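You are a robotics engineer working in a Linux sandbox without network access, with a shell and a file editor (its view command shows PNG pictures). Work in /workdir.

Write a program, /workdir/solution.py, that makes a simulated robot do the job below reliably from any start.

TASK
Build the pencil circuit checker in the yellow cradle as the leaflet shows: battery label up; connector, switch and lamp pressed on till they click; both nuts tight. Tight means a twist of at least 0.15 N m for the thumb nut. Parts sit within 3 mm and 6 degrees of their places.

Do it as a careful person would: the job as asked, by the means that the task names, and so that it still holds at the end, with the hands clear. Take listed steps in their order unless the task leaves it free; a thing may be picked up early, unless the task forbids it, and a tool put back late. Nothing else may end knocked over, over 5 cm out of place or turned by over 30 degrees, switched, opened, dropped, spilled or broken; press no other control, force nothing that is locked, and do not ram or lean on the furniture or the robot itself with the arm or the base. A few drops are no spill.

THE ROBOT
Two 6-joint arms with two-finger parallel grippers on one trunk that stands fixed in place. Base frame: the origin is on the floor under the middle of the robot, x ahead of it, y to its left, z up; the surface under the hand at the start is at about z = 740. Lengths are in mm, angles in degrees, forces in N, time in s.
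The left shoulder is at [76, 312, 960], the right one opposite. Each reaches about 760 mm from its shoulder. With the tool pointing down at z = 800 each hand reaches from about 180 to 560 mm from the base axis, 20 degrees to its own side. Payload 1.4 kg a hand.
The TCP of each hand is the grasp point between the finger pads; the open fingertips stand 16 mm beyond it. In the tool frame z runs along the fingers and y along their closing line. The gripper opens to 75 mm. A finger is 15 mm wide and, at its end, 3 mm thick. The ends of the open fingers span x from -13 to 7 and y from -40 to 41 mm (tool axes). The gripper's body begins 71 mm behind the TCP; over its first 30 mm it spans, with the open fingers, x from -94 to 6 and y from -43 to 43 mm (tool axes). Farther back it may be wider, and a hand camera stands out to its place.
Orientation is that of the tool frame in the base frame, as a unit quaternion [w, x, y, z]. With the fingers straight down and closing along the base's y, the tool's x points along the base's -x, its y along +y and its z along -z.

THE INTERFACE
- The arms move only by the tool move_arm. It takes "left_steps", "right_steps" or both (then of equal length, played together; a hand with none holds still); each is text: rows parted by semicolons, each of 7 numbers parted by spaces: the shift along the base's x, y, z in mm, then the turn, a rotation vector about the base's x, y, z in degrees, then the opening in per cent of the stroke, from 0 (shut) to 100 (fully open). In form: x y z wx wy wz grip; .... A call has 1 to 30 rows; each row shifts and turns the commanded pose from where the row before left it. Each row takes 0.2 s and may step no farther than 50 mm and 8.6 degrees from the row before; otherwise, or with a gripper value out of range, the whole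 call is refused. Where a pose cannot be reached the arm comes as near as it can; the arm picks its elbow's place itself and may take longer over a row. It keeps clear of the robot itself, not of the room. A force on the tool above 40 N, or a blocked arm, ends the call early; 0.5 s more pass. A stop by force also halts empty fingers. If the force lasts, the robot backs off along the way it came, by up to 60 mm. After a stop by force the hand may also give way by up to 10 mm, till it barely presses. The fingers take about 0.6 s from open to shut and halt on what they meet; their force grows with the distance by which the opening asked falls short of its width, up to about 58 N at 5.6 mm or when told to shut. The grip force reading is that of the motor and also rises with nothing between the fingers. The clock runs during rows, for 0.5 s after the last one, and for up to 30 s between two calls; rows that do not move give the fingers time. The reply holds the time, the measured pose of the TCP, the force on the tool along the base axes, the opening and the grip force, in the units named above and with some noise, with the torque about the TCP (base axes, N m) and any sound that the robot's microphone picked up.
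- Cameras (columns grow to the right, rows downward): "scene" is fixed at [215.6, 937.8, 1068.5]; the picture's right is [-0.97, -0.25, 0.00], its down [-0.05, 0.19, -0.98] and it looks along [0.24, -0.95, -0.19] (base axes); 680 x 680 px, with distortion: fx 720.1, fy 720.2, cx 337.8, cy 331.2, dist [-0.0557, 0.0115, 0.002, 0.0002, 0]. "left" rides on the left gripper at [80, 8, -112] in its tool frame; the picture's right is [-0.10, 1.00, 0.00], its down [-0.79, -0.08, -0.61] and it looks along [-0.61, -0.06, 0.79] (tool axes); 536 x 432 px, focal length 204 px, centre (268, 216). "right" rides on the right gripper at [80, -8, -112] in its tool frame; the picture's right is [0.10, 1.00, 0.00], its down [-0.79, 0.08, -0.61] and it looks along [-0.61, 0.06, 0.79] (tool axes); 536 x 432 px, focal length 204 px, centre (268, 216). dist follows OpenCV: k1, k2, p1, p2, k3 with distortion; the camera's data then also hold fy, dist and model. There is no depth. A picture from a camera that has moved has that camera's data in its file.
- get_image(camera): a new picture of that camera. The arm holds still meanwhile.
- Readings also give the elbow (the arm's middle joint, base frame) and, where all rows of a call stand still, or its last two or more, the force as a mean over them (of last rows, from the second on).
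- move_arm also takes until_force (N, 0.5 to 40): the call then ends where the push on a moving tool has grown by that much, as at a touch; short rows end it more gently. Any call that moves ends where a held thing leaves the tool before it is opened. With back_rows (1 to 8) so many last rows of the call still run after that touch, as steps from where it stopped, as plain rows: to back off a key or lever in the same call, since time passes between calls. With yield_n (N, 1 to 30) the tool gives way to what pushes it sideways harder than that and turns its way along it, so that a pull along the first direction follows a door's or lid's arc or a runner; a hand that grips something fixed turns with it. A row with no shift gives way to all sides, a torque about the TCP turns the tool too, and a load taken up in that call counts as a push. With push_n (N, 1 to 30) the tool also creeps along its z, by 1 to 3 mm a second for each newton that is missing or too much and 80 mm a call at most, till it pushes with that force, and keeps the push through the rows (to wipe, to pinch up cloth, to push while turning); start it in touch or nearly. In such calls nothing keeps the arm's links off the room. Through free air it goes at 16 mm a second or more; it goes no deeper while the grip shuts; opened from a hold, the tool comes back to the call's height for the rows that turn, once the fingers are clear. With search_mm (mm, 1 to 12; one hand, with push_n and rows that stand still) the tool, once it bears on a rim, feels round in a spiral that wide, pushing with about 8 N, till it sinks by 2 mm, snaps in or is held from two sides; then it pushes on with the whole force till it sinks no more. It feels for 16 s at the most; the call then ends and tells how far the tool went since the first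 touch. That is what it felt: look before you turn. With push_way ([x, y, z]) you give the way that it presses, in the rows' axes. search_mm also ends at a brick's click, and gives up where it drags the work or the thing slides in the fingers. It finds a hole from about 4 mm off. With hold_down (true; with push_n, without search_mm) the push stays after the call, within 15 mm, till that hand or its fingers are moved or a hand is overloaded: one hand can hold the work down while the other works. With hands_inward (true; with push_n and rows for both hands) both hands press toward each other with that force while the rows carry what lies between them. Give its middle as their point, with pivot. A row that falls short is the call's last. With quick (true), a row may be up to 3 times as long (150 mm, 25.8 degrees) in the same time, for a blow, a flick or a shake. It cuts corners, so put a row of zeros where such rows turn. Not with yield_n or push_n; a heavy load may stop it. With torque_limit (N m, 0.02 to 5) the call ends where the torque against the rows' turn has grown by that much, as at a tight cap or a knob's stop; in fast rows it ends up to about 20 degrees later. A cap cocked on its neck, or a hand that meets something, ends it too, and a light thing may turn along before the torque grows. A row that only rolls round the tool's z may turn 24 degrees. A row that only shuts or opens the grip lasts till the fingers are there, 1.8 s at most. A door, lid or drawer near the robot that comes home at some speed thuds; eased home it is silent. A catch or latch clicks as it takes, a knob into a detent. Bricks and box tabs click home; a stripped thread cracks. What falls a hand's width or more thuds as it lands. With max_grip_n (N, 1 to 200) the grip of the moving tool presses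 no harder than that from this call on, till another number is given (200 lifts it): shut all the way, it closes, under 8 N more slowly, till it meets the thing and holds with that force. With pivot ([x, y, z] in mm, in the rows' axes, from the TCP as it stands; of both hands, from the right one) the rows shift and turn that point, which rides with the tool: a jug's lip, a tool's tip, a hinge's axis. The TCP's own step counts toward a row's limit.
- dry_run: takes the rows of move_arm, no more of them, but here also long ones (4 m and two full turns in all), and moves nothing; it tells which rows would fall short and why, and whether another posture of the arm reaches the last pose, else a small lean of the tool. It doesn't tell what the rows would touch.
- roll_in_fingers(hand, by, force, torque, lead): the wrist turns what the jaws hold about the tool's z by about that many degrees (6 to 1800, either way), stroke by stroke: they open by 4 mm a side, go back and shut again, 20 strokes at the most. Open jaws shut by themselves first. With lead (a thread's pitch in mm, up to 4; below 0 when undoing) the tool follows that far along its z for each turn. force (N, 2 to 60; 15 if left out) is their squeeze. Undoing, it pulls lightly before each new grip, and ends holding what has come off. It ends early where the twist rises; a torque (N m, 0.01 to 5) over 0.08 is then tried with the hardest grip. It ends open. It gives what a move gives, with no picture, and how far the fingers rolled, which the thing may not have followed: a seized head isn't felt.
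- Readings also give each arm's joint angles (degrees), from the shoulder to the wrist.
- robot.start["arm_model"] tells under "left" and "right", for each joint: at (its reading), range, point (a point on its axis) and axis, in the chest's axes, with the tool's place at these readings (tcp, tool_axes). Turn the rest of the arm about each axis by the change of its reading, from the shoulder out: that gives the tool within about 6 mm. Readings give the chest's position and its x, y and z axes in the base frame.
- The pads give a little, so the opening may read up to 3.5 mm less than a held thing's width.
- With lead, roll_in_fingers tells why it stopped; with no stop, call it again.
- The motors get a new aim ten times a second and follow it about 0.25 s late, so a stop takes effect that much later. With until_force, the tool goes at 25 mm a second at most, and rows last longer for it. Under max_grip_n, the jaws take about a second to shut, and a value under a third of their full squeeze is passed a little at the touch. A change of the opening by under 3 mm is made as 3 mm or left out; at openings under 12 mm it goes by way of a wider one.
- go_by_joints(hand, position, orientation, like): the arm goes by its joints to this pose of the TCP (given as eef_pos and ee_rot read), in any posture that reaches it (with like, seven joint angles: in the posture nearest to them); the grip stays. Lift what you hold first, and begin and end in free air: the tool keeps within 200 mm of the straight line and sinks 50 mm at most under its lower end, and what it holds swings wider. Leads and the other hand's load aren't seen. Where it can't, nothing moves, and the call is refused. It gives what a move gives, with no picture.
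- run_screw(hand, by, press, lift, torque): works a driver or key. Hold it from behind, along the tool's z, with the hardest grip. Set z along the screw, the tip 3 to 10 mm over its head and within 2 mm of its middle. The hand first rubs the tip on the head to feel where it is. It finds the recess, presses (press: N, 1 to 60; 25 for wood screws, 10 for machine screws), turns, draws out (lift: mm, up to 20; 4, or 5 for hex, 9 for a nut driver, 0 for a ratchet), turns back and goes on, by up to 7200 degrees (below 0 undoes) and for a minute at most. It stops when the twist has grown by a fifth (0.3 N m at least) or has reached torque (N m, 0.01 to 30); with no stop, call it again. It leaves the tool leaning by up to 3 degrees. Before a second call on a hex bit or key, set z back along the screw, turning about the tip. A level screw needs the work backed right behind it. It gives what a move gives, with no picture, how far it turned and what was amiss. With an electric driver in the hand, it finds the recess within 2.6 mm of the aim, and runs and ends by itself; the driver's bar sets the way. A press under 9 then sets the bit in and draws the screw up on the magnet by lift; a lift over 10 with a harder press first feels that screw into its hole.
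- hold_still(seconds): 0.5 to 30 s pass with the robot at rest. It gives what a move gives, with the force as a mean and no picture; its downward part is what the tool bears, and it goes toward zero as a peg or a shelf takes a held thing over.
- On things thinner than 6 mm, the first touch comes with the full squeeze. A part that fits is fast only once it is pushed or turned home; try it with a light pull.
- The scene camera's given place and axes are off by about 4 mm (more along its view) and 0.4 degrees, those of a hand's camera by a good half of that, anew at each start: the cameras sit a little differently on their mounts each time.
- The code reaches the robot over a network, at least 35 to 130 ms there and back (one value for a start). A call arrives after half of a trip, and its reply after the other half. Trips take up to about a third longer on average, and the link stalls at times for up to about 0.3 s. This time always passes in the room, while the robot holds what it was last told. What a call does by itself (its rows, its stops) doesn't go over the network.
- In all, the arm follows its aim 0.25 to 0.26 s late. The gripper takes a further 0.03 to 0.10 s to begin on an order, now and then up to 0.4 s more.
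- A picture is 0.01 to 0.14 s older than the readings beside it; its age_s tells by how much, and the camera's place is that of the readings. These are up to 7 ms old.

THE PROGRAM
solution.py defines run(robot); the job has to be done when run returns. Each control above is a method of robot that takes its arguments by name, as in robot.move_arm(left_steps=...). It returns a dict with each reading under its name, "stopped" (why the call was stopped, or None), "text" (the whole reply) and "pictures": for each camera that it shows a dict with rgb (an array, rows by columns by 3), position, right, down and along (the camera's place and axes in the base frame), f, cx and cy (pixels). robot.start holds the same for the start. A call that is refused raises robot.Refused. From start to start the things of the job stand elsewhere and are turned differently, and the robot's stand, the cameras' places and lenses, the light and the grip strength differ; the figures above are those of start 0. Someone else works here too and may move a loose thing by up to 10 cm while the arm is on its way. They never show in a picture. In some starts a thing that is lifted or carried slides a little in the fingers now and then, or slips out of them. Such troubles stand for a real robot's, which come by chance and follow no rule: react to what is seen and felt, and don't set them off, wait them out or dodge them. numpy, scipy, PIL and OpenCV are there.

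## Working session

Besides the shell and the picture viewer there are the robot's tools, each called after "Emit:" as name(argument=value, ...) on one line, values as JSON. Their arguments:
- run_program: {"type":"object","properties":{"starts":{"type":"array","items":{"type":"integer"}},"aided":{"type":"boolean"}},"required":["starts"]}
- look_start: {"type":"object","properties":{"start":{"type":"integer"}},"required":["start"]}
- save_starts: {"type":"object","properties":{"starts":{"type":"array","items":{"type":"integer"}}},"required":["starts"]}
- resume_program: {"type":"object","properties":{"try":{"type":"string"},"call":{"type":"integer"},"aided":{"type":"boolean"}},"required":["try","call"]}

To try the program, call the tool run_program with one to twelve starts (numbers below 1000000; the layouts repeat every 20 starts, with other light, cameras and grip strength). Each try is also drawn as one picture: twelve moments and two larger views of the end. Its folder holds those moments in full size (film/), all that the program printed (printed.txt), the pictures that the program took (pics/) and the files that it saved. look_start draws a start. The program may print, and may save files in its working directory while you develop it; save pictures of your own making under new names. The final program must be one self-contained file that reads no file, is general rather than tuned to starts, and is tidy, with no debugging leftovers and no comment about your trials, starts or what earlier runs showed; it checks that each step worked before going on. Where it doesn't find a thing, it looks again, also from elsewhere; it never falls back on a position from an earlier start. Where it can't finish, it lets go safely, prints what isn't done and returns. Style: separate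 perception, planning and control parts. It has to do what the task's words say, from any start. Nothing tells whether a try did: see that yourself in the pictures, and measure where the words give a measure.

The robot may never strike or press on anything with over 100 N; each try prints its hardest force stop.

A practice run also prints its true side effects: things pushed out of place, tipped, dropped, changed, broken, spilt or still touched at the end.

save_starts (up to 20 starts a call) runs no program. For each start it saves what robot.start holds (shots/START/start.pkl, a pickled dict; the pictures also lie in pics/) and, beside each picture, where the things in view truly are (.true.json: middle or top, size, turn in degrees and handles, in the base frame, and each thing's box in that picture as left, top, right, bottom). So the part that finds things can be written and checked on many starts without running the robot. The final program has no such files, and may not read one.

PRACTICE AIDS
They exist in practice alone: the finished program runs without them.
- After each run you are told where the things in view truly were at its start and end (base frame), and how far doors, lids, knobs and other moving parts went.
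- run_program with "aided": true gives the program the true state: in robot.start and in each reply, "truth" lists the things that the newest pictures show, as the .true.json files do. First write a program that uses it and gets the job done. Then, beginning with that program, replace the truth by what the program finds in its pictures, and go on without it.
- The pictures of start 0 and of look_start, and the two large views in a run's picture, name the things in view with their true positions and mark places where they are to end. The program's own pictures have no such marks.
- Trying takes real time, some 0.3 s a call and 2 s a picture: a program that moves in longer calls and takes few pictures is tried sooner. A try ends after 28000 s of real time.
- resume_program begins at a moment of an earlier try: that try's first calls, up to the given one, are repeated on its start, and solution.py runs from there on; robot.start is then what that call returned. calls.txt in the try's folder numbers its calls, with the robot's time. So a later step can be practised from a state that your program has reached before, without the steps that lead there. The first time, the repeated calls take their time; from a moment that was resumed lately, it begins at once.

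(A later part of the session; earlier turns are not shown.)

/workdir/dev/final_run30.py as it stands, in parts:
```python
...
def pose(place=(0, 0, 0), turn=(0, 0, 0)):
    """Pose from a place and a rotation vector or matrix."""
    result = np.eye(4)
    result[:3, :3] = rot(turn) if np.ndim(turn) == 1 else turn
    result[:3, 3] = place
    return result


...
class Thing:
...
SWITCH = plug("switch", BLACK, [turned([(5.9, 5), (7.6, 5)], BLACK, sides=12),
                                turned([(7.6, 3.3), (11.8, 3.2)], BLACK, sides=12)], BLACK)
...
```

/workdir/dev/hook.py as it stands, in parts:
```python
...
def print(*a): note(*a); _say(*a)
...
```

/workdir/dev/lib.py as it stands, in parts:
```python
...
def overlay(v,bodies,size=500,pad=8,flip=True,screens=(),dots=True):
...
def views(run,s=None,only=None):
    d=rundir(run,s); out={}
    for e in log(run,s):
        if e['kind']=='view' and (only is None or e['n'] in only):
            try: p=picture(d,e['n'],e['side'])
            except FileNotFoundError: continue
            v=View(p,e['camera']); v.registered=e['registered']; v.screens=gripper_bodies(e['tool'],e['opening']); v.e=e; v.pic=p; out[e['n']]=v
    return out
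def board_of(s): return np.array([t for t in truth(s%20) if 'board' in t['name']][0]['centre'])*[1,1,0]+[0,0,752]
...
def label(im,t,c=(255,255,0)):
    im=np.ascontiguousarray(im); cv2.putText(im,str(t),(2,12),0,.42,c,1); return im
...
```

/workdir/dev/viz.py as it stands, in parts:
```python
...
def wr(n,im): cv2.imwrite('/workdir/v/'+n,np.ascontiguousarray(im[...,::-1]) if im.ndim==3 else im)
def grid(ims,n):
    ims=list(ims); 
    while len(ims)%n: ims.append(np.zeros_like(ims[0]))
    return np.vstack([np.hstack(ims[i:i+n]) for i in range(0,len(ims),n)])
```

```bash
cd /workdir && sed -n '834,844p;868,879p;1114,1133p;1227,1262p' runs/031_start353/trace.txt | cut -c1-190; cat dev/lib.py; grep -n "def rated" -A22 src/e_find.py
```

```text
  plan switch True 30.0 ('right', 'open 29/16', array([-0. ,  0. , 14.2]), 'pick z,x', array([ 0.,  0., -1.]), array([-1.  , -0.04, -0.  ]), 'put', array([-88.1 ,  15.56,  20.3 ]), array([0.
  #490 t=776/1689 r 10 [-39.   -1.8   3.8  -0.4  -9.8  13.2] g29  F [-0.2, 0.1, 0.7] T [0.03, 0.01, -0.02] w 28.4 0.1 
  #491 look [-112.7 -223.7   66.8] off [-0.2  0.  -0.   0.1  0.2  0.1] 
   recheck [-0.39 -0.05 -1.59] 0.40 0.81
  #492 t=779/1694 r 10 [  3.2  -0.2 -17.8  -0.7  -0.7  -1.5] g29  F [0.4, -0.4, 0.8] T [-0.03, 0.01, 0.02] w 28.4 0.0 
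  #493 look [-108.6 -224.8   49.2] off [-0.  -0.2  0.1 -0.1  0.   0.1] 
   recheck [-0.18 -0.25  0.64] 0.46 0.84
  #494 t=780/1697 r 4 [ -1.3   0.7 -20.8   0.3  -0.    0.4] g29  F [0.3, 0.5, 1.4] T [0.01, -0.01, 0.01] w 28.4 0.0 
  #495 look [-109.8 -223.8   28.4] off [ 0.1 -0.9  0.2  0.  -0.  -0.1] 
   recheck [0. 0. 0.] 0.00 0.15
switch: the switch is not where it was
  plan switch True 37.9 ('left', 'open 29/16', array([-0. ,  0. , 14.2]), 'pick z,x', array([-0., -0., -1.]), array([-1.  , -0.03,  0.  ]), 'put', array([-88.1 ,  15.56,  20.3 ]), array([0.,
  #512 t=816/1758 r 18 [   1.9 -251.6  144.8    0.5  -10.7   10.7] g75  F [-1.04, 0.77, -0.75] T [-0.02, -0.01, -0.01] w 74.9 0.0 
  #513 t=821/1764 l 25 [ -51.8 -613.2 -135.5   -2.9    0.7    1. ] g29  F [0.4, 0.2, 0.5] T [0.0, -0.01, -0.05] w 28.4 0.0 
  #514 look [-109.2 -223.9   69. ] off [ 0.7  0.4  0.2  0.1 -0.1  0.1] 
   recheck [-0.3   0.08 -1.64] 0.47 0.85
  #515 t=824/1770 l 10 [ -0.2  -0.2 -20.    0.1   0.   -1. ] g29  F [0.3, -0.3, 0.3] T [0.0, -0.01, -0.05] w 28.4 0.0 
  #516 look [-109.8 -225.    50.1] off [-0.3 -0.3  0.1  0.1  0.  -0.1] 
   recheck [-0.21 -0.04 -0.02] 0.49 0.90
  #517 t=826/1773 l 4 [  0.2   0.9 -21.9   0.2  -0.2  -0.3] g29  F [-0.1, -0.4, 0.4] T [0.03, 0.02, 0.01] w 28.4 0.1 
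  #518 look [-109.6 -223.9   28.4] off [-0.9 -0.3 -0.1  0.2  0.   0. ] 
   recheck [-0.01  0.64  1.72] 0.02 0.41
switch: the switch is not where it was
  plan switch True 78.0 ('right', 'open 29/16', array([-0. ,  0. , 14.2]), 'pick z,x', array([ 0.,  0., -1.]), array([-1.  , -0.04, -0.  ]), 'put', array([-88.1 ,  15.56,  20.3 ]), array([0.
  #674 t=1130/2186 r 11 [-36.7  -1.7   5.9  -0.5  -9.9  13.3] g29  F [0.8, 0.7, 0.8] T [0.02, 0.04, 0.01] w 28.7 0.1 
  #675 look [-111.4 -223.2   66.3] off [-0.4 -0.2 -0.  -0.   0.2 -0.1] 
   recheck [-0.44 -0.11 -1.95] 0.43 0.81
  #676 t=1133/2191 r 10 [  1.8  -0.8 -17.4  -0.6  -0.4  -1.5] g29  F [-0.6, 0.1, 0.2] T [0.0, 0.0, 0.0] w 28.7 0.0 
  #677 look [-108.9 -225.7   49.6] off [-0.3 -0.7 -0.1  0.   0.2 -0. ] 
   recheck [-0.16 -0.21  0.49] 0.47 0.87
  #678 t=1134/2193 r 4 [ -1.1   1.4 -21.5   0.3   0.    0.3] g29  F [0.4, -0.2, 1.6] T [0.01, 0.01, 0.01] w 28.7 0.1 
  #679 look [-108.6 -224.3   28.9] off [-0.5 -0.7 -0.4 -0.1  0.1 -0. ] 
   recheck [3.15 0.36 0.59] 0.25 0.78
   at grip [ 2.23  0.4  -0.67  0.25  0.01  0.79]
  #680 t=1135/2195 r 2 [ 4.1  0.3 -0.4  0.1  0.1  1. ] g29  F [-0.7, -0.1, -0.2] T [0.0, 0.03, -0.02] w 28.7 0.1 
  #681 look [-105.5 -223.4   27.6] off [-1.  -0.3 -0.3 -0.   0.2  0.2] 
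   recheck [ 0.01 -0.47  0.18] 0.11 0.59
   at grip [-0.82 -0.93  0.6   0.06 -0.3  -0.16]
  #682 t=1138/2198 r 8 [0. 0. 0. 0. 0. 0.] g8 {'max_grip_n': 200.0} F [-0.19, -0.16, -0.03] T [0.0, -0.02, 0.0] w 14.9 47.5 
  #683 look [-105.1 -223.    27.4] off [-1.  -0.1 -0.3 -0.   0.2  0.1] 
   hold [ 1.22 -1.3  -0.79] 0.10 0.09 [-106.3  -222.99   14.  ]
   hold [ 0.77 -0.89 -0.6 ] 0.12 0.08 [-105.73 -222.94   13.8 ]
switch: the switch has jumped in the closing jaws
  plan switch True 96.8 ('left', 'open 29/16', array([-0. ,  0. , 14.2]), 'pick z,x', array([-0., -0., -1.]), array([-1.  , -0.04,  0.  ]), 'put', array([-88.1 ,  15.56,  20.3 ]), array([0.,
  #746 t=1264/2358 r 18 [   3.3 -253.   148.9    0.4  -11.1   10.4] g75  F [-1.16, 0.89, -0.34] T [-0.02, -0.03, -0.04] w 74.9 0.1 
  #747 t=1270/2363 l 25 [ -54.4 -611.3 -134.5   -3.4    1.2    1.9] g29  F [-1.4, 3.5, 0.2] T [0.01, -0.02, 0.0] w 28.4 0.0 
  #748 look [-110.  -221.6   68.4] off [ 0.5  0.1  0.  -0.  -0.1 -0. ] 
   recheck [-0.29  0.28 -1.81] 0.47 0.83
  #749 t=1273/2368 l 10 [  0.6  -1.3 -19.4   0.3   0.3  -1.3] g29  F [0.3, -0.8, 1.3] T [0.0, 0.02, 0.01] w 28.4 0.0 
  #750 look [-110.1 -222.4   48.8] off [-0.8 -0.5 -0.1  0.   0.1 -0.1] 
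   recheck [-0.17 -0.17  0.2 ] 0.34 0.91
  #751 t=1274/2370 l 4 [  0.4  -0.7 -20.5  -0.   -0.2   0. ] g29  F [1.6, 0.1, 0.7] T [0.04, 0.02, 0.01] w 28.4 0.1 
  #752 look [-109.5 -223.9   29.3] off [-1.  -0.4  0.2  0.1 -0.  -0.1] 
   recheck [ 1.8   0.8  -0.42] 0.21 0.68
   at grip [ 1.83  1.82 -1.14 -0.04 -0.19 -0.43]
  #753 t=1275/2372 l 2 [ 2.9  1.8 -0.8 -0.  -0.1 -0.7] g29  F [1.1, -2.3, 0.3] T [-0.03, 0.02, 0.04] w 28.4 0.1 
  #754 look [-106.1 -222.2   26.5] off [-1.1 -0.3 -0.6  0.1 -0.1 -0. ] 
   recheck [0.22 0.11 0.94] 0.11 0.55
   at grip [-1.3   0.2   1.74 -0.3  -0.03  0.96]
  #755 t=1276/2374 l 2 [-0.6  0.2  1.  -0.2  0.   1.5] g29  F [0.8, -3.4, -1.3] T [-0.02, -0.03, -0.02] w 28.4 0.1 
  #756 look [-107.  -220.4   25.4] off [-1.3 -0.2 -0.9  0.2 -0.2 -0.1] 
   recheck [ 2.41 -0.71 -0.47] 0.30 0.94
   at grip [ 2.   -2.27  2.8  -0.21  0.03 -0.14]
  #757 t=1278/2376 l 2 [ 3.6 -2.2  1.7 -0.1 -0.  -0.6] g29  F [0.2, 1.6, 1.5] T [-0.03, 0.06, 0.02] w 28.4 0.1 
  #758 look [-102.9 -225.8   30.8] off [-1.  -0.7  0.2  0.1 -0.  -0.1] 
   recheck [ 0.02 -0.3   0.92] 0.24 0.52
   at grip [-2.05  2.82 -2.58  0.68  0.34  0.6 ]
  #759 t=1279/2377 l 2 [-1.3  1.4 -1.5  0.4  0.2  1.3] g29  F [-0.9, 2.0, 0.7] T [-0.04, 0.04, -0.02] w 28.4 0.0 
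  #760 look [-103.9 -224.    28.9] off [-1.  -0.6  0.1  0.  -0.2 -0.2] 
   recheck [-0.17  0.15 -2.  ] 0.21 0.46
   at grip [-1.27  1.13 -0.71  0.16  0.16 -2.04]
  #761 t=1282/2383 l 8 [0. 0. 0. 0. 0. 0.] g8 {'max_grip_n': 200.0} F [-0.52, 0.77, 0.42] T [-0.04, -0.01, -0.02] w 14.9 60.0 
  #762 look [-103.6 -223.6   28.3] off [-0.4 -0.3  0.2  0.   0.  -0. ] 
   hold [1.52 0.85 0.09] 0.17 0.16 [-105.31 -223.33   14.  ]
   hold [1.28 1.21 0.71] 0.18 0.13 [-104.87 -223.34   13.38]
switch: the switch has jumped in the closing jaws
  #763 t=1283/2386 l 2 [0. 0. 0. 0. 0. 0.] g28  F [0.36, -1.3, -0.17] T [0.01, 0.01, 0.0] w 28.1 0.0 
  #764 t=1285/2388 l 5 [ 1.5  1.5 28.5  0.2  0.   0.5] g28  F [0.3, -2.1, -0.9] T [0.0, -0.02, -0.04] w 28.1 0.1 
  #765 t=1290/2393 l 18 [ 99.3 210.5  13.4  -1.1 -11.3 -24.7] g75  F [-0.5, -0.1, 0.8] T [-0.01, 0.01, 0.03] w 74.9 0.0 
import glob,pickle,json,time,sys
sys.path.insert(0,'/workdir/dev')
for _f in sorted(glob.glob('/workdir/src/*.py')): exec(compile(open(_f).read(),_f,'exec'))
from viz import wr,grid
np.set_printoptions(suppress=True,linewidth=200,precision=2)
def start(s): return pickle.load(open(f'/workdir/shots/{s}/start.pkl','rb'))
def truth(s):
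    th={}
    for c in ('scene','left','right'):
        for t in json.load(open(f'/workdir/shots/{s}/pics/000_{c}.true.json'))['things']: th[(t['name'],tuple(t['centre']))]=t
    return list(th.values())
def overlay(v,bodies,size=500,pad=8,flip=True,screens=(),dots=True):
    pts=np.vstack([v.project(apply(fr,visible_edges(v,sol,fr,list(screens))[0])) for sol,fr in bodies])
    allp=np.vstack([v.project(apply(fr,s.corners)) for sol,fr in bodies for s in sol])
    c=(allp.min(0)+allp.max(0))/2; w=(allp.max(0)-allp.min(0)).max()+2*pad; s=size/w
    M=np.array([[s,0,size/2-s*c[0]],[0,s,size/2-s*c[1]]])
    im=np.clip(cv2.warpAffine(v.rgb,M,(size,size),flags=cv2.INTER_CUBIC),0,255).astype(np.uint8)
    if dots:
        for p in pts*s+M[:,2]: cv2.circle(im,(int(round(p[0])),int(round(p[1]))),1,(255,0,255),-1)
    return np.ascontiguousarray(im[::-1,::-1] if flip else im)
PAL=np.uint8([(30,120,80),(0,0,0),(255,255,255),(255,0,0),(0,0,255),(255,220,0),(200,150,110),(150,150,150)])
def rundir(run,s=None): return sorted(glob.glob(f'/workdir/runs/{run:03d}_*'+('' if s is None else f'start{s}')))[0]
def log(run,s=None): return pickle.load(open(rundir(run,s)+'/log.pkl','rb'))
def picture(d,n,side):
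    if n:
        calls=[int(l.split()[0]) for l in open(d+'/calls.txt') if 'get_image' in l]
        files=sorted(int(f.split('/')[-1].split('_')[0]) for f in glob.glob(d+'/pics/*.png'))
        n=files[calls.index(n)-len(calls)]
    p=json.load(open(f'{d}/pics/{n:03d}_{side}.json')); p['rgb']=cv2.imread(f'{d}/pics/{n:03d}_{side}.png')[...,::-1].copy(); return p
def views(run,s=None,only=None):
    d=rundir(run,s); out={}
    for e in log(run,s):
        if e['kind']=='view' and (only is None or e['n'] in only):
            try: p=picture(d,e['n'],e['side'])
            except FileNotFoundError: continue
            v=View(p,e['camera']); v.registered=e['registered']; v.screens=gripper_bodies(e['tool'],e['opening']); v.e=e; v.pic=p; out[e['n']]=v
    return out
def board_of(s): return np.array([t for t in truth(s%20) if 'board' in t['name']][0]['centre'])*[1,1,0]+[0,0,752]
def crop(v,c,r=22,size=160,img=None,interp=cv2.INTER_CUBIC):
    p=v.project(np.array(c,float)); w=2*r*v.focal/((c-v.eye)@v.camera[:3,2]); s=size/w
    M=np.array([[s,0,size/2-s*p[0]],[0,s,size/2-s*p[1]]])
    return np.ascontiguousarray(np.clip(cv2.warpAffine(v.rgb if img is None else img,M,(size,size),flags=interp),0,255).astype(np.uint8)[::-1,::-1])
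def label(im,t,c=(255,255,0)):
    im=np.ascontiguousarray(im); cv2.putText(im,str(t),(2,12),0,.42,c,1); return im
KINDS={'kit battery':(BATTERY,90,-1.4),'battery connector':(CONNECTOR,90,.7),'probe pencil':(PENCIL,0,0),'clamp bar':(BAR,0,0),'thumb nut':(NUT,0,0),'plug-in switch':(SWITCH,0,0),'plug-in lamp':(LAMP,0,0)}
def true_things(tr,b):
    out=[]
    for t in tr:
        if t['name'] in KINDS:
            k,dy,dx=KINDS[t['name']]
            if abs(t['tilt']-(90 if k in (BATTERY,CONNECTOR,PENCIL) else 0))>10: continue
            R=rot((0,0,t['yaw']+dy)); c=t['centre']-b+R[:,0]*dx
            out.append((k,k.resting(c,R,t['foot_top_z'][0]-752)))
    return out
SETS=[(7,3),(8,20),(8,29),(8,33),(8,35),(8,48)]
218:def rated(thing, views, bodies, leaning=False):
219-    """The fit of a thing to the views, level or leaning."""
220-    if leaning:
221-        thing, support = refine(thing, views, bodies, TUMBLING, reaches=(7, 6, 5, 4, 3, 2, 1.5))
222-        support -= LEANING_DOUBT
223-    else:
224-        thing, support = refine(lengthwise(thing, views, bodies), views, bodies)
225-    gain, due = weigh(thing, views, bodies)
226-    return Fit(gain * (0.25 + support), gain / (due + 100), support, thing)
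227-
228-
229-def polished(fit, views, bodies):
230-    """The best fit near one, as its edges may have caught on the wrong ones."""
231-    for _ in range(2):
232-        if fit.support > 0.52 or fit.colouring < 0.4 or fit.thing.kind is PENCIL:
233-            break
234-        others = [rated(Thing(fit.thing.kind, moved(fit.thing.frame, jolt)), views, bodies) for jolt in JOLTS]
235-        best = max(others, key=lambda other: other.score)
236-        if best.score < 1.03 * fit.score:
237-            break
238-        fit = best
239-    return fit
240-
```

```bash
cd /workdir && export OMP_NUM_THREADS=1 && cat > /tmp/a.py <<'E'
exec(open('/workdir/dev/lib.py').read())
V=views(31,353,[493,495,518,679,683,762])
T=Thing(SWITCH,pose((-109,-224,14),(0,0,1)))
ims=[label(overlay(v,[T.body],330,pad=25,screens=v.screens),n) for n,v in V.items()]
wr('a.png',grid(ims,3))
E
python3 /tmp/a.py; cat src/c_view.py
```

```text
# ======================================================================================
# Perception: pictures and model fitting
# ======================================================================================


class View:
    """A picture with the pose of its camera (x right, y down, z along the view)."""

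    def __init__(self, picture, camera=None):
        self.rgb = np.asarray(picture["rgb"], np.float32)
        self.focal = picture["f"]
        self.centre = np.array([picture["cx"], picture["cy"]]) - 0.5
        axes = np.c_[picture["right"], picture["down"], picture["along"]]
        self.told = pose(picture["position"], Rotation.from_matrix(axes).as_matrix())
        self.camera = self.told if camera is None else camera
        self.registered = False
        self.screens = []

    @property
    def eye(self):
        return self.camera[:3, 3]

    def colours(self):
        return classify(balanced(self.rgb))

    def covered(self):
        """The pixels that the gripper hides."""
        mask = np.zeros(self.rgb.shape[:2], np.uint8)
        for solids, frame in self.screens:
            for solid in solids:
                cv2.fillConvexPoly(mask, cv2.convexHull(np.int32(self.project(apply(frame, solid.corners)))), 1)
        return cv2.dilate(mask, np.ones((7, 7))) > 0

    def project(self, points):
        local = (points - self.eye) @ self.camera[:3, :3]
        return self.centre + self.focal * local[..., :2] / np.maximum(local[..., 2:], 1.0)

    def local_rays(self, pixels):
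        return np.c_[(pixels - self.centre) / self.focal, np.ones(len(pixels))]

    def rays(self, pixels):
        return self.local_rays(pixels) @ self.camera[:3, :3].T

    def on_plane(self, pixels, height):
        rays = self.rays(pixels)
        return self.eye + rays * ((height - self.eye[2]) / np.minimum(rays[:, 2:], -1e-3))

    def inside(self, pixels, margin=3):
        size = np.array(self.rgb.shape[1::-1])
        return np.all((pixels >= margin) & (pixels < size - 1 - margin), axis=-1)


def solids_over(view, bodies, pixels):
    """Of bodies given as (solids, pose), the solids that may show at the pixels, with their bounds."""
    first, last = pixels.min(0, initial=10 ** 6), pixels.max(0, initial=-10 ** 6)
    for solids, frame in bodies:
        outlines = view.project(apply(frame, np.vstack([solid.corners for solid in solids])))
        starts = np.cumsum([0] + [len(solid.corners) for solid in solids[:-1]])
        lows, highs = np.minimum.reduceat(outlines, starts), np.maximum.reduceat(outlines, starts)
        for index in np.flatnonzero(np.all((lows <= last) & (highs >= first), axis=1)):
            yield solids[index], frame, lows[index], highs[index]


def hidden(view, points, bodies, slack=0.4):
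    """Which points lie behind one of the bodies."""
    result = np.zeros(len(points), bool)
    rays = points - view.eye
    limit = 1 - slack / np.linalg.norm(rays, axis=1)
    for solid, frame, _, _ in solids_over(view, bodies, view.project(points)):
        result |= solid.entry(apply(inv(frame), view.eye), np.float32(rays @ frame[:3, :3])) < limit
    return result


def paint(view, bodies, columns, rows):
    """The colours and depths that the bodies would show on a grid of pixels."""
    colours = np.full((len(rows), len(columns)), GREY)
    depths = np.full(colours.shape, np.inf, np.float32)
    pixels = np.dstack(np.meshgrid(columns, rows)).reshape(-1, 2)
    rays = np.float32(view.rays(pixels)).reshape(*colours.shape, 3)
    for solid, frame, low, high in solids_over(view, bodies, pixels):
        window = slice(*np.searchsorted(rows, (low[1], high[1]))), slice(*np.searchsorted(columns, (low[0], high[0])))
        entry = solid.entry(apply(inv(frame), view.eye), rays[window].reshape(-1, 3) @ np.float32(frame[:3, :3]))
        entry = entry.reshape(depths[window].shape)
        colours[window][entry < depths[window]] = solid.colour
        depths[window] = np.minimum(depths[window], entry)
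    return colours, depths


def visible_edges(view, solids, frame, screens, creases=True):
    """Points (model frame) on the edges that show, and their normals in the picture."""
    eye = apply(inv(frame), view.eye)
    seen = [solid.edges_seen(eye, creases) for solid in solids]
    points = np.vstack([solid.points[s] for solid, s in zip(solids, seen)])
    ways = np.vstack([solid.ways[s] for solid, s in zip(solids, seen)])
    keep = view.inside(view.project(apply(frame, points)))
    points, ways = points[keep], ways[keep]
    world = apply(frame, points)
    across = unit(np.cross(ways @ frame[:3, :3].T, world - view.eye))
    keep = ~hidden(view, world, [(solids, frame)])
    for side in (-1.2, 1.2):
        keep &= ~hidden(view, world + side * across, screens, slack=4.0)
    points, ways, world = points[keep], ways[keep], world[keep]
    along = unit(view.project(apply(frame, points + ways)) - view.project(world))
    return points, np.c_[-along[:, 1], along[:, 0]]


def nearest_edges(view, pixels, normals, reach):
    """Offset along each normal to the likeliest colour step, and the strength of that step."""
    offsets = np.arange(-reach - 1, reach + 1.01, 0.5)
    profile = 0
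    for slide in (-1, 0, 1):
        where = (pixels + slide * normals[:, ::-1] * (1, -1))[:, None] + offsets[:, None] * normals[:, None]
        profile = profile + cv2.remap(view.rgb, where.astype(np.float32), None, cv2.INTER_CUBIC,
                                      borderMode=cv2.BORDER_REPLICATE) / 3
    step = np.linalg.norm(profile[:, 2:] - profile[:, :-2], axis=2)
    before, here, after = step[:, :-2], step[:, 1:-1], step[:, 2:]
    offsets = offsets[2:-2]
    merit = np.sqrt(here) * ((here >= before) & (here > after)) * np.exp(-0.7 * (offsets / reach) ** 2)
    best = np.arange(len(pixels)), merit.argmax(1)
    curve = np.minimum(before[best] - 2 * here[best] + after[best], -1e-6)
    fine = np.clip(0.25 * (before[best] - after[best]) / curve, -0.25, 0.25)
    return offsets[best[1]] + fine, here[best] * (merit[best] > 0)


def edge_misses(view, points, normals, reach):
    """For model edge points: pixels moved per mm, pixels to the edge seen, and how far to trust that."""
    pixels = view.project(points)
    misses, strength = nearest_edges(view, pixels, normals, reach)
    slopes = ((view.project(points[:, None] + 0.1 * np.eye(3)) - pixels[:, None]) * normals[:, None]).sum(2) / 0.1
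    return slopes, misses, strength ** 2 / (strength ** 2 + 10 ** 2) / (1 + (misses / (0.4 * reach)) ** 2) ** 2


def sliding(distance, angle):
    """The freedom of a thing that may have slid and turned so far on a level surface."""
    return np.diag([distance, distance, 0.0, 0, 0, angle])[:, [0, 1, 5]]


def fit_edges(sights, solids, frame, freedom, reaches=(4, 3, 2, 1.5, 1.5), expected=None):
    """Refines a pose on the edges in (view, screens) sights.

    freedom holds, as columns, the steps by which the pose may plausibly differ from the expected
    one.  Returns the pose and the share of its edges that the pictures bear out.
    """
    expected = frame if expected is None else expected
    support = 0.0
    for reach in reaches:
        normal = np.eye(freedom.shape[1])
        pull = np.linalg.pinv(freedom) @ step_between(frame, expected)
        trust = []
        for view, screens in sights:
            points, normals = visible_edges(view, solids, frame, screens)
            if len(points):
                arms = points @ frame[:3, :3].T
                slopes, misses, weights = edge_misses(view, arms + frame[:3, 3], normals, reach)
                slopes = np.c_[slopes, np.radians(np.cross(arms, slopes))] @ freedom
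                normal += slopes.T @ (slopes * weights[:, None])
                pull += slopes.T @ (weights * misses)
                trust.extend(weights)
        frame = moved(frame, freedom @ np.linalg.solve(normal, pull))
        support = np.sum(trust) / (len(trust) + 5)
    return frame, support


def balanced(rgb):
    """The picture without the colour cast and the exposure that the mat shows."""
    mat = rgb[::2, ::2][classify(rgb[::2, ::2]) == GREEN]
    if len(mat) < 500:
        return rgb
    gains = np.median(mat, 0) / MAT_COLOUR
    return rgb / np.float32(gains[1] * (gains / gains[1]) ** (0.6, 0, 0.8))
```

View /workdir/v/a.png

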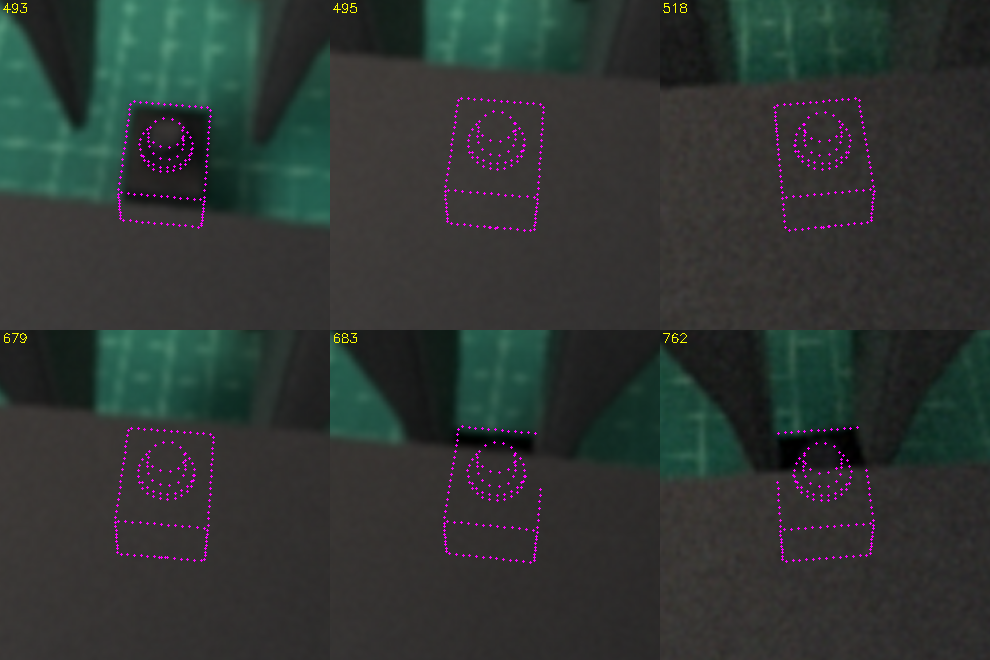

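```bash
cd /workdir && export OMP_NUM_THREADS=1 && cat > /tmp/a.py <<'E'
exec(open('/workdir/dev/lib.py').read())
V=views(31,353,[491,493,495,762])
b=board_of(353); print(b)
for n,v in V.items(): print(n,v.eye+b)
wr('a.png',grid([label(np.uint8(v.rgb)[::-1,::-1],n) for n,v in V.items()],2))
E
python3 /tmp/a.py; sed -n 120,324p src/g_plan.py; grep -n "TRUNK\|STAND\|CAMERA_BODY" src/*.py
```

```text
[325.  55. 752.]
491 [ 135.65 -178.97  929.24]
493 [ 138.46 -176.64  910.9 ]
495 [ 137.01 -175.76  889.97]
762 [ 142.05 -163.56  891.97]
    def crowding(self, frames, grip, gap):
        """A cost for how close a grip comes to the obstacles at these poses, and when opened at the first."""
        room = self.gripper_clearance(frames[0] @ grip.tool, grip.width + gap)
        for frame in frames:
            if room > 0.2:
                room = min(room, self.gripper_clearance(frame @ grip.tool, grip.width - PAD_GIVE))
        return 16 / (room + 1) - 16 / 6 if room > 0.2 else np.inf


class Planner:
    def __init__(self, hands, bench):
        self.hands, self.bench = hands, bench

    def awkwardness(self, tools, floors):
        """For each hand, how awkward it is to have the tool at these poses; inf where it cannot be."""
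        costs = np.full((len(self.hands), *tools.shape[:-2]), np.inf, np.float32)
        free = tools[..., 2, 2] < -0.55
        margins = 1.2 + 0.06 * np.linalg.norm(GRIPPER_CORNERS[:, ::2] - (0, FINGER_TIP), axis=1) - 0.36
        lowest = (tools[free][:, 2, :3] @ GRIPPER_CORNERS.T - margins).min(1) + tools[free][:, 2, 3]
        free[free] = lowest > np.broadcast_to(floors, free.shape)[free]
        tools = tools[free]
        lifted = pose((0, 0, 45)) @ tools
        lean = np.degrees(np.arccos(np.minimum(-tools[:, 2, 2], 1)))
        for hand, cost in zip(self.hands, costs):
            spare = np.minimum(hand.spare(tools), hand.spare(lifted))
            away = np.linalg.norm(tools[:, :2, 3] - hand.shoulder[:2], axis=1)
            strain = 40 / np.maximum(spare, 1) + lean / 10 + (lean / 18) ** 2 + away / 150
            cost[free] = np.where(spare > 3, strain, np.inf)
        return costs

    def holds(self, kind, frames):
        """The awkwardness of each hand's each grip on a part at each of these poses: [pose, hand, grip]."""
        tools = np.array([grip.tool for grip in grips_for(kind)])
        return np.array([self.awkwardness(frame @ tools, support_level(frame[:3, 3])) for frame in frames])

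    def misgiving(self, hand, tool, place):
        """A cost for a pose that is close to the robot's body, or hides a place behind it, or has failed before."""
        eye, place = apply(inv(self.bench.base), [(tool @ hand.mount)[:3, 3], place])
        sightline = np.min([solid.distance(np.linspace(eye, place, 12)) for solid in TORSO], axis=0)
        failures = sum(norm(np.delete(step_between(tool, failed), 2)) < 20 for failed in hand.failures)
        return 20 * (sightline.min() < 12) + max(0.0, 65 - sightline[0]) / 2 + 12 * failures

    def choose(self, thing, ways, costs, final):
        """The best transfer that touches nothing, given the costs of the ways of putting the thing down."""
        grips, sources = grips_for(thing.kind), [thing.frame @ twin for twin in thing.kind.twins]
        picks = self.holds(thing.kind, sources) + [grip.cost for grip in grips]
        beside_board = [(BOARD, pose())] if support_level(thing.place) < 0 else []
        obstacles = Obstacles(self.bench.obstacles(thing) + beside_board)

        @functools.cache
        def taking(source, grip):
            return min((obstacles.crowding([sources[source]], grips[grip], gap) + (GAPS[0] - gap) / 2, gap)
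                       for gap in GAPS)

        @functools.cache
        def putting(way, grip):
            return obstacles.crowding(ways[way], grips[grip], GAPS[-1] - 2)

        options = [(picks[source, side, grip] + costs[way, side, grip], source, way, side, grip)
                   for source, side, grip in np.argwhere(np.isfinite(picks + costs.min(0)))
                   for way in np.argsort(costs[:, side, grip])[:12]]
        best, least = None, np.inf
        for cost, source, way, side, index in sorted(options):
            if cost >= least - 0.2:
                break
            hand, grip, ends = self.hands[side], grips[index], (sources[source], ways[way][0])
            extra, gap = taking(source, index)
            if cost + extra < least:
                cost += putting(way, index) + sum(self.misgiving(hand, end @ grip.tool, end[:3, 3]) for end in ends)
            if cost + extra < least - 0.2:
                best, least = Transfer(hand, grip, grip.width + gap, *ends, final), cost + extra
        note('  plan', thing.kind.name, final, '%.1f' % least, best and (best.hand.side, 'open %.0f/%.0f' % (best.opening, best.grip.width), best.grip.tool[:3, 3], 'pick z,x', (best.source @ best.grip.tool)[:3, 2], (best.source @ best.grip.tool)[:3, 0], 'put', best.destination[:3, 3], best.destination[2, :3], (best.destination @ best.grip.tool)[:3, 2], (best.destination @ best.grip.tool)[:3, 0]))  #D
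        return best

    def goal_costs(self, step):
        """The awkwardness of each grip at its worst over the step's movement."""
        return np.array([self.holds(step.part.kind, way).max(0) for way in step.ways()])

    def straight_in(self, thing, step):
        return self.choose(thing, step.ways(), self.goal_costs(step), True)

    def free_places(self, thing):
        """A few open places on the mat: near the thing, and where both hands reach."""
        places = np.array(list(itertools.product(range(-130, 111, 20), range(-290, 291, 20))), float)
        _, lows, highs = bounds_of(self.bench.obstacles(thing) + [(PENCIL_ROOM, self.bench.cradle.frame)])
        outside = np.maximum(lows[:, :2] - places[:, None], places[:, None] - highs[:, :2]).clip(0)
        room = np.minimum(np.linalg.norm(outside, axis=2).min(1), (MAT_HALF - np.abs(places)).min(1) + 15)
        reaches = np.array([np.linalg.norm(places - hand.shoulder[:2], axis=1) for hand in self.hands])
        merit = np.minimum(room - min(thing.kind.radius, 40), 45) - 0.1 * abs(reaches.min(0) - 380)
        near, shared = 0.04 * np.linalg.norm(places - thing.place[:2], axis=1), 0.25 * reaches.max(0).clip(480)
        for drawback in (near, shared, near, shared):
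            place = places[(merit - drawback).argmax()]
            merit[np.linalg.norm(places - place, axis=1) < 70] = -np.inf
            yield place

    def stations(self, thing):
        """Poses in which the thing could be laid down, each with the poses from which it would settle there."""
        kind, stations = thing.kind, []
        leans = [rot(angle * way) for way in np.eye(3) for angle in (-22.5, -15, 15, 22.5)]
        is_plug = kind in PLUGS
        for place, turn in itertools.product(self.free_places(thing), kind.lies):
            if not (is_plug and turn[2, 2] > 0.9):
                turns = [turn] + [turn @ lean for lean in leans if not is_plug and (turn @ lean)[2] @ turn[2] < 0.99]
                stations.append([kind.resting(place, leaning, 0.0) for leaning in turns])
        for rest in self.bench.rests:
            if is_plug and rest.kind is PLUG_REST:
                slot = raised(rest.frame, PLUG_REST_LEVEL)
                frames = [slot @ pose(turn=lean) @ pose((0, 0, 12)) for lean in [np.eye(3)] + leans[:8]]
                stations.append([raised(frame, PLUG_REST_LEVEL - apply(frame, kind.solids[0].corners)[:, 2].min())
                                 for frame in frames])
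        others = Obstacles([body for body in self.bench.obstacles(thing) if body[0] is not PLUG_REST.solids])
        return [frames for frames in stations if others.clearance([(kind.solids[:1], frames[0])], 5) >= 5]

    def by_way_of_mat(self, thing, step):
        """A transfer to where the thing can be taken anew, in as few stages as may be."""
        kind, stations = thing.kind, self.stations(thing)
        picks = np.array([self.holds(kind, [frames[0] @ twin for twin in kind.twins]).min(0) for frames in stations])
        picks += [grip.cost for grip in grips_for(kind)]
        destinations = [frame for frames in stations for frame in frames]
        station = np.repeat(np.arange(len(stations)), [len(frames) for frames in stations])
        leans = np.array([kind.angle_between(frame, frames[0]) for frames in stations for frame in frames])
        puts = self.holds(kind, destinations) + np.float32(leans[:, None, None] / 3)
        onward, goals, obstacles = self.goal_costs(step), step.ways(), Obstacles(self.bench.obstacles(thing))
        for way, side, index in np.argwhere(np.isfinite(onward)):
            goal, grip = goals[way][0], grips_for(kind)[index]
            onward[way, side, index] += (obstacles.crowding(goals[way], grip, GAPS[-1] - 2)
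                                         + self.misgiving(self.hands[side], goal @ grip.tool, goal[:3, 3]))
        onward = onward.min(0)
        for _ in range(3):
            costs = puts + (picks + onward).min((1, 2))[station, None, None] + REGRIP_COST
            onward = np.minimum(onward, costs.min(0))
        return self.choose(thing, [[frame] for frame in destinations], costs, False)

    def refuge(self, hand):
        """A pose in which a hand can lay down what it holds, or None."""
        thing = Thing(hand.held.kind, hand.load)
        grip, obstacles = Grip(inv(hand.held.frame), hand.opening + PAD_GIVE, 0), Obstacles(self.bench.obstacles())
        frames = np.array([station[0] @ twin for station in self.stations(thing) for twin in thing.kind.twins])
        costs = self.awkwardness(frames.reshape(-1, 4, 4) @ grip.tool, 0.0)[self.hands.index(hand)]
        for frame in frames[np.argsort(costs)[:np.isfinite(costs).sum()]]:
            if obstacles.crowding([frame], grip, GAPS[-1]) + self.misgiving(hand, frame @ grip.tool, frame[:3, 3]) < 8:
                return frame
        return None

    @staticmethod
    def lookout(hand, back, height):
        """A pose so far before and above the cradle, or as near to that as the hand easily gets."""
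        ahead = max(CRADLE_MIDDLE[0] - back, hand.calibration.base[0, 3] + 290)
        tool = pointing_down((ahead, 0, height), -hand.shoulder[1] / 15, 5)
        homeward = unit((hand.shoulder - tool[:3, 3]) * (1, 1, 0))
        nearer = (shifted(tool, distance * homeward) for distance in range(0, 200, 10))
        return next((other for other in nearer if hand.spare(other) > 5), tool)

    def vantage(self, place, distance, swing=0, hands=None):
        """A hand and a pose from which it sees a place beside its fingers, from that far or farther, or None."""
        obstacles, options = Obstacles(self.bench.obstacles()), []
        for hand, turn, pitch in itertools.product(hands or self.hands, range(-90, 91, 15), range(-20, 41, 10)):
            outward = place - hand.shoulder
            tool = pointing_down((0, 0, 0), np.degrees(np.arctan2(outward[1], outward[0])) / 2 + turn, pitch)
            cost = abs(turn - swing) + abs(pitch - 10) + norm(outward[:2]) / 4 + 30 * hand.parked
            for farther in (0, 20, 50):
                tool = shifted(tool, place - apply(tool, hand.mount[:3, 3] + (distance + farther) * SIGHTLINE))
                if hand.spare(tool) > 4 and tool[2, 3] > 60:
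                    options.append((cost + farther, hand, tool))
        for _, hand, tool in sorted(options, key=lambda option: option[0]):
            bodies = gripper_bodies(tool, FULL_OPENING) + [(CAMERA_BODY, tool)]
            if obstacles.clearance(bodies, 15) >= 15 and self.misgiving(hand, tool, place) < 2:
                return hand, tool
        return None

    def release_opening(self, hand):
        """The widest of a few openings at which a hand's fingers touch nothing."""
        obstacles = Obstacles(self.bench.obstacles())
        roomy = (gap for gap in GAPS if obstacles.gripper_clearance(hand.tool, hand.opening + gap) > 1)
        return hand.opening + next(roomy, GAPS[-1])

    def pinch(self, place):
        """A hand and its pose for closing along the cradle with the fingertips at a place, or None."""
        options = []
        for hand, yaw, pitch in itertools.product(self.hands, (90, -90), range(-30, 31, 5)):
            tool = raised(pointing_down(place, yaw, pitch) @ pose((0, 0, -FINGER_TIP)), abs(pitch) / 10)
            spare = min(hand.spare(tool), hand.spare(raised(tool, 45)))
            if spare > 3:
                cost = abs(pitch) / 2 + 40 / spare + 3 * hand.parked + self.misgiving(hand, tool, place)
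                options.append((cost, hand, tool))
        return min(options, key=lambda option: option[0])[1:] if options else None

    def strokes(self, nut):
        """The hand, its first pose about a nut and the angle of the longest easy clockwise stroke, or None."""
        obstacles = Obstacles(self.bench.obstacles(nut))
        yaws, options = np.arange(200, -201, -5), []
        for pitch in range(0, 46, 5):
            grips = np.array([pointing_down((0, 0, 0), yaw, pitch) for yaw in yaws])
            grips = grips @ pose((0, 0, 3 - pitch / 20 - FINGER_TIP))
            tools = pose(nut.place) @ grips
            clear = np.array([obstacles.gripper_clearance(tool, 32) > 1.5 for tool in tools])
            for hand in self.hands:
                good = clear & (hand.spare(tools) > 4) & (hand.spare(pose((0, 0, 25)) @ tools) > 2)
                good[good] = [self.misgiving(hand, tool, nut.place) < 8 for tool in tools[good]]
                for first, end in np.flatnonzero(np.diff(np.r_[False, good, False])).reshape(-1, 2):
                    excess = max(0, end - first - 19) // 2 if pitch else 0
                    sweep = yaws[first + excess] - yaws[end - excess - 1]
                    options += [(sweep - 0.6 * pitch, hand, grips[first + excess], sweep)] * int(sweep >= 30)
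        return max(options, key=lambda option: option[0])[1:] if options else None

src/b_models.py:161:CAMERA_BODY = [Solid(apply(pose((80, 0, -112), (0, -37.7, 0)), list(itertools.product((-22, 22), (-30, 30), (-26, 2)))),
src/b_models.py:189:GRIPPER_CORNERS = corners_of(gripper_bodies(pose(), 30) + [(CAMERA_BODY, pose())])
src/g_plan.py:117:        room = self.clearance([(solids[2:], frame) for solids, frame in fingers] + [palm, (CAMERA_BODY, tool)], 9) - 4
src/g_plan.py:285:            bodies = gripper_bodies(tool, FULL_OPENING) + [(CAMERA_BODY, tool)]
```

View /workdir/v/a.png

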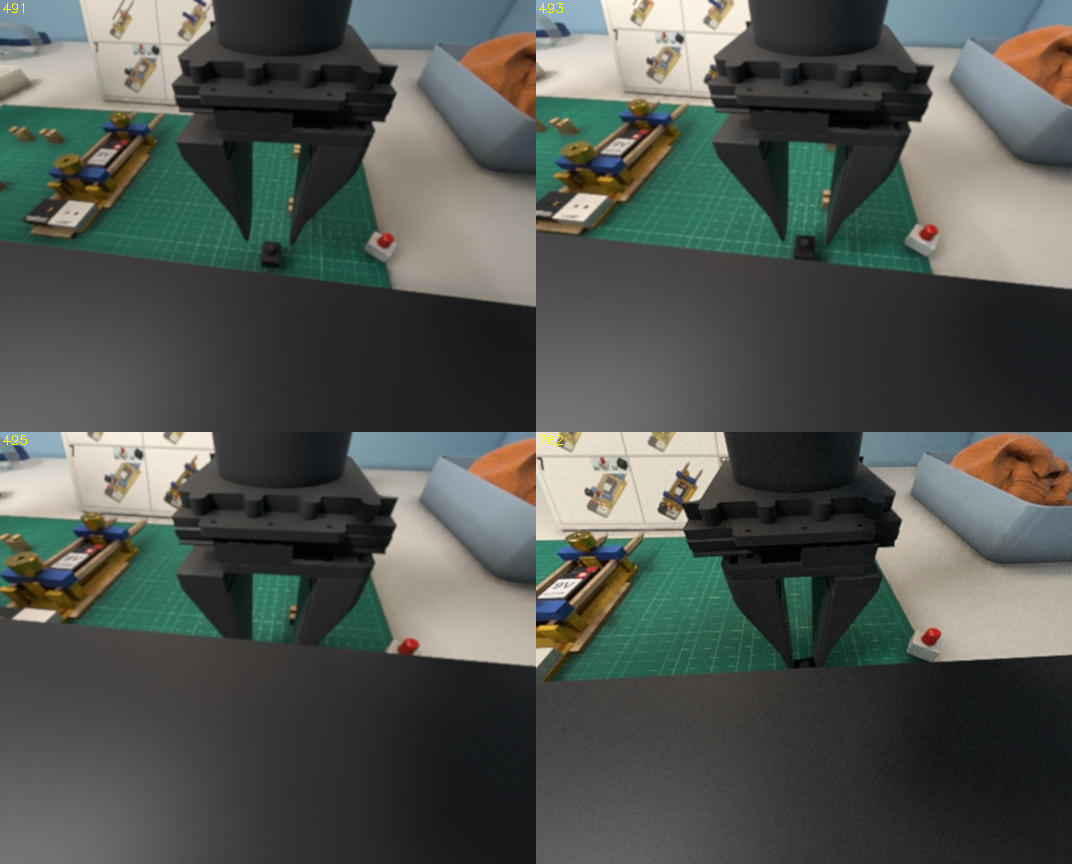

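```bash
cd /workdir && grep -n "TORSO" -B1 -A3 src/b_models.py; for d in runs/02[3-9]_* runs/031_*; do grep -H "plan .* True [0-9]" $d/trace.txt 2>/dev/null | sed 's/thumb nut/nut/;s/clamp bar/bar/' | awk '$5>27{print $1,$3,$5,$6}' ; done | grep -v start353 | sed 's/runs.//;s/.trace.txt//' | head -70
```

```text
166-TABLE = [box((TABLE_EDGE, 1000), (-750, 750), (700, TABLE_IN_BASE), WHITE, spacing=50)]
167:TORSO = [box((-300, 176), (-425, 425), (700, 828), GREY, spacing=50),
168-         turned([(828, 125), (1400, 125)], GREY, sides=10, spacing=50)]
169:TORSO += [turned([(828, 70), (1010, 70)], GREY, (60, y), sides=10, spacing=50) for y in (-300, 300)]
170-
171-
172-def finger_solids(side):
024_start203: battery 34.0 ('left',
024_start203: connector 34.0 ('right',
024_start224: connector 31.6 ('left',
024_start226: connector 27.9 ('left',
024_start236: connector 46.3 ('left',
025_start240: battery 38.0 ('left',
025_start240: pencil 27.3 ('left',
025_start240: bar 47.2 ('right',
025_start240: bar 28.2 ('left',
025_start241: bar 35.8 ('left',
025_start243: battery 34.3 ('left',
025_start243: battery 33.3 ('left',
025_start243: pencil 34.2 ('right',
025_start244: connector 32.4 ('left',
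025_start256: connector 45.5 ('left',
026_start240: battery 38.1 ('left',
026_start240: pencil 27.1 ('left',
026_start240: pencil 29.4 ('left',
026_start244: connector 32.9 ('left',
026_start263: battery 34.0 ('left',
026_start263: pencil 32.0 ('right',
026_start266: pencil 27.9 ('right',
027_start244: connector 34.3 ('left',
027_start280: pencil 27.3 ('left',
027_start280: bar 47.2 ('right',
027_start280: bar 28.2 ('left',
027_start283: battery 34.0 ('left',
027_start283: pencil 32.2 ('right',
027_start283: bar 28.4 ('right',
027_start284: connector 33.6 ('left',
027_start284: pencil 27.7 ('right',
027_start286: bar 28.3 ('left',
027_start294: pencil 27.7 ('left',
027_start297: connector 27.1 ('left',
028_start300: pencil 27.3 ('left',
028_start300: bar 47.1 ('right',
028_start300: bar 28.2 ('left',
028_start303: battery 33.4 ('left',
028_start304: connector 33.2 ('left',
028_start304: pencil 27.3 ('left',
028_start316: connector 47.3 ('left',
029_start303: battery 33.6 ('left',
029_start303: pencil 31.2 ('right',
029_start320: pencil 27.3 ('left',
029_start320: bar 47.3 ('right',
029_start320: bar 28.2 ('left',
029_start321: bar 35.5 ('left',
029_start323: battery 33.6 ('left',
029_start323: pencil 31.1 ('left',
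029_start323: bar 28.0 ('right',
029_start327: bar 29.4 ('left',
029_start334: connector 27.8 ('left',
029_start334: pencil 28.1 ('left',
029_start337: connector 27.3 ('left',
031_start354: pencil 28.0 ('left',
031_start354: pencil 27.7 ('left',
031_start356: connector 49.2 ('left',
031_start360: connector 27.3 ('left',
031_start360: pencil 27.4 ('left',
031_start360: bar 47.1 ('right',
031_start360: bar 28.3 ('left',
031_start363: battery 33.8 ('left',
031_start363: pencil 34.6 ('right',
031_start363: pencil 35.3 ('right',
031_start363: bar 27.6 ('right',
031_start366: bar 28.4 ('left',
031_start380: pencil 27.2 ('left',
031_start380: bar 35.9 ('left',
031_start380: bar 30.5 ('right',
```

```bash
cd /workdir && for d in runs/0[12][0-9]_start* runs/031_*; do s=${d##*start}; m=$((s%20)); if [ $m = 12 -o $m = 13 -o $m = 10 -o $m = 9 ]; then [ -f $d/trace.txt ] && echo $d $(grep "plan \(switch\|lamp\|thumb\)" $d/trace.txt | sed 's/thumb nut/nut/' | awk '{print $2,$3,$4";"}' | head -8); fi; done | tail -24; grep -h "out of reach" runs/02[3-9]*/printed.txt runs/03*/printed.txt | sort | uniq -c; sed -n '529,537p;1302,1305p' runs/031_start353/trace.txt | cut -c1-330
```

```text
runs/017_start112
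runs/018_start132 nut True 10.2; nut True 7.6; switch True 14.8; lamp True 25.2;
runs/018_start133 nut True 10.1; nut True 10.1; nut True 7.7; switch True 11.5; lamp True 8.5;
runs/019_start132 nut True 9.0;
runs/019_start149 nut True 10.6; nut True 6.8; switch True 8.1; lamp True 7.4;
runs/019_start150 nut True 9.0; nut True 7.1; switch True 15.0; lamp True 13.0;
runs/020_start172 nut True 10.1; nut True 7.6; switch True 13.9; lamp True 22.8; lamp True 29.8; lamp True inf; lamp False 112.2; lamp True inf;
runs/020_start173 nut True 10.1; nut True 7.7; switch True 14.2; lamp True 8.9;
runs/021_start172 nut True 10.4; nut True 8.9; nut True 9.7; switch True 14.2; lamp True 26.7;
runs/021_start189 nut True 8.4; nut True 8.9; switch True 8.1; lamp True 8.7;
runs/021_start190 nut True 8.9; nut True 7.1; switch True 15.7; switch True 19.6; lamp True 13.6;
runs/022_start213 nut True 7.8; nut True 10.1; switch True 14.2; lamp True 9.2;
runs/024_start230
runs/024_start232
runs/025_start232 nut True 7.6; nut True 15.3; switch True 13.4; lamp True 24.6;
runs/025_start249 nut True 9.0; nut True 8.9; switch True 8.1; lamp True 7.4;
runs/025_start250 nut True 8.0; nut True 8.0; switch True 15.1; lamp True 13.7;
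runs/026_start272
runs/027_start293 nut True 7.8; nut True 10.1; switch True 14.2; lamp True 8.9;
runs/028_start309 nut True 9.3; nut True 8.4; nut True 8.6; switch True 8.1; lamp True 7.7;
runs/028_start310 nut True 8.0; nut True 8.1; switch True 15.9; lamp True 13.8;
runs/029_start332 nut True 9.0; nut True 8.9; switch True 12.7; lamp True 24.9;
runs/031_start352 nut True 7.6; nut True 15.3; switch True 13.9; lamp True 26.8;
runs/031_start353 nut True 7.8; nut True 7.3; nut True 9.0; nut True 8.8; switch True 30.0; switch True 37.9; switch True 42.0; switch True 49.7;
      9 battery: right hand out of reach, approached as far as the arm can
      2 near thumb nut: right hand out of reach, approached as far as the arm can
      1 switch: right hand out of reach, approached as far as the arm can
STEP near thumb nut
  plan thumb nut True 7.3 ('right', 'open 35/22', array([ 0. ,  0. , 12.7]), 'pick z,x', array([ 0., -0., -1.]), array([ 0.23, -0.97,  0.  ]), 'put', array([-44.45,  -0.15,  47.3 ]), array([0., 0., 1.]), array([ 0., -0., -1.]), array([ 0.87, -0.5 ,  0.  ]))
  #278 t=425/859 r 30 [-29.8  -6.   -7.7   2.8   1.9 109.9] g35  F [0.4, 0.9, 0.3] T [0.02, 0.0, 0.01] w 35.0 0.1 {'right hand out of reach, approached as far as the arm can': "row 30 (row 30: the arm would meet the robot's body; short by 18.0 mm and 0.0 degrees)"}
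near thumb nut: right hand out of reach, approached as far as the arm can
  #279 t=429/864 r 17 [ 98.9 198.9   2.6   8.8  -7.4 -69.4] g75  F [1.0, 0.6, -0.4] T [-0.02, -0.01, 0.03] w 74.9 0.0 
  #280 look [-7.8 14.1 74.4] off [ 0.9 -0.5  0.   0.1  0.  -0.1] 
   weights bat 0.77/5323 con 0.58/774 pen 1.03/1945 pen 0.99/1544 cla 0.81/3187 cla 0.95/11747
STEP near thumb nut
  plan thumb nut True 9.0 ('right', 'open 35/22', array([ 0.  ,  1.66, 12.59]), 'pick z,x', array([-0.12,  0.04, -0.99]), array([-0.95,  0.29,  0.13]), 'put', array([-44.45,  -0.15,  47.3 ]), array([0., 0., 1.]), array([ 0.11, -0.07, -0.99]), array([ 0.86, -0.5 ,  0.13]))
  plan switch False 105.8 ('right', 'open 25/20', array([ 0. , 14.2, -0. ]), 'pick z,x', array([-0.,  0., -1.]), array([ 0.08, -1.  , -0.  ]), 'put', array([ -30.  , -170.  ,    7.85]), array([0., 1., 0.]), array([-0.,  0., -1.]), array([ 0.5 , -0.87, -0.  ]))
  #792 t=1354/2469 r 25 [-37.1 -10.5 -16.6  10.   -7.   96.6] g25  F [-0.5, -0.4, 0.3] T [0.0, 0.01, 0.0] w 24.8 0.2 {'right hand out of reach, approached as far as the arm can': "row 24 (row 24: the arm would meet the robot's body; short by 3.0 mm and 0.0 degrees)"}
switch: right hand out of reach, approached as far as the arm can
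  #793 t=1360/2474 r 20 [ 96.4 130.6  11.6   8.8  -8.1 -66.5] g75  F [-0.6, -0.8, 0.6] T [0.02, 0.02, 0.0] w 74.9 0.0 
```

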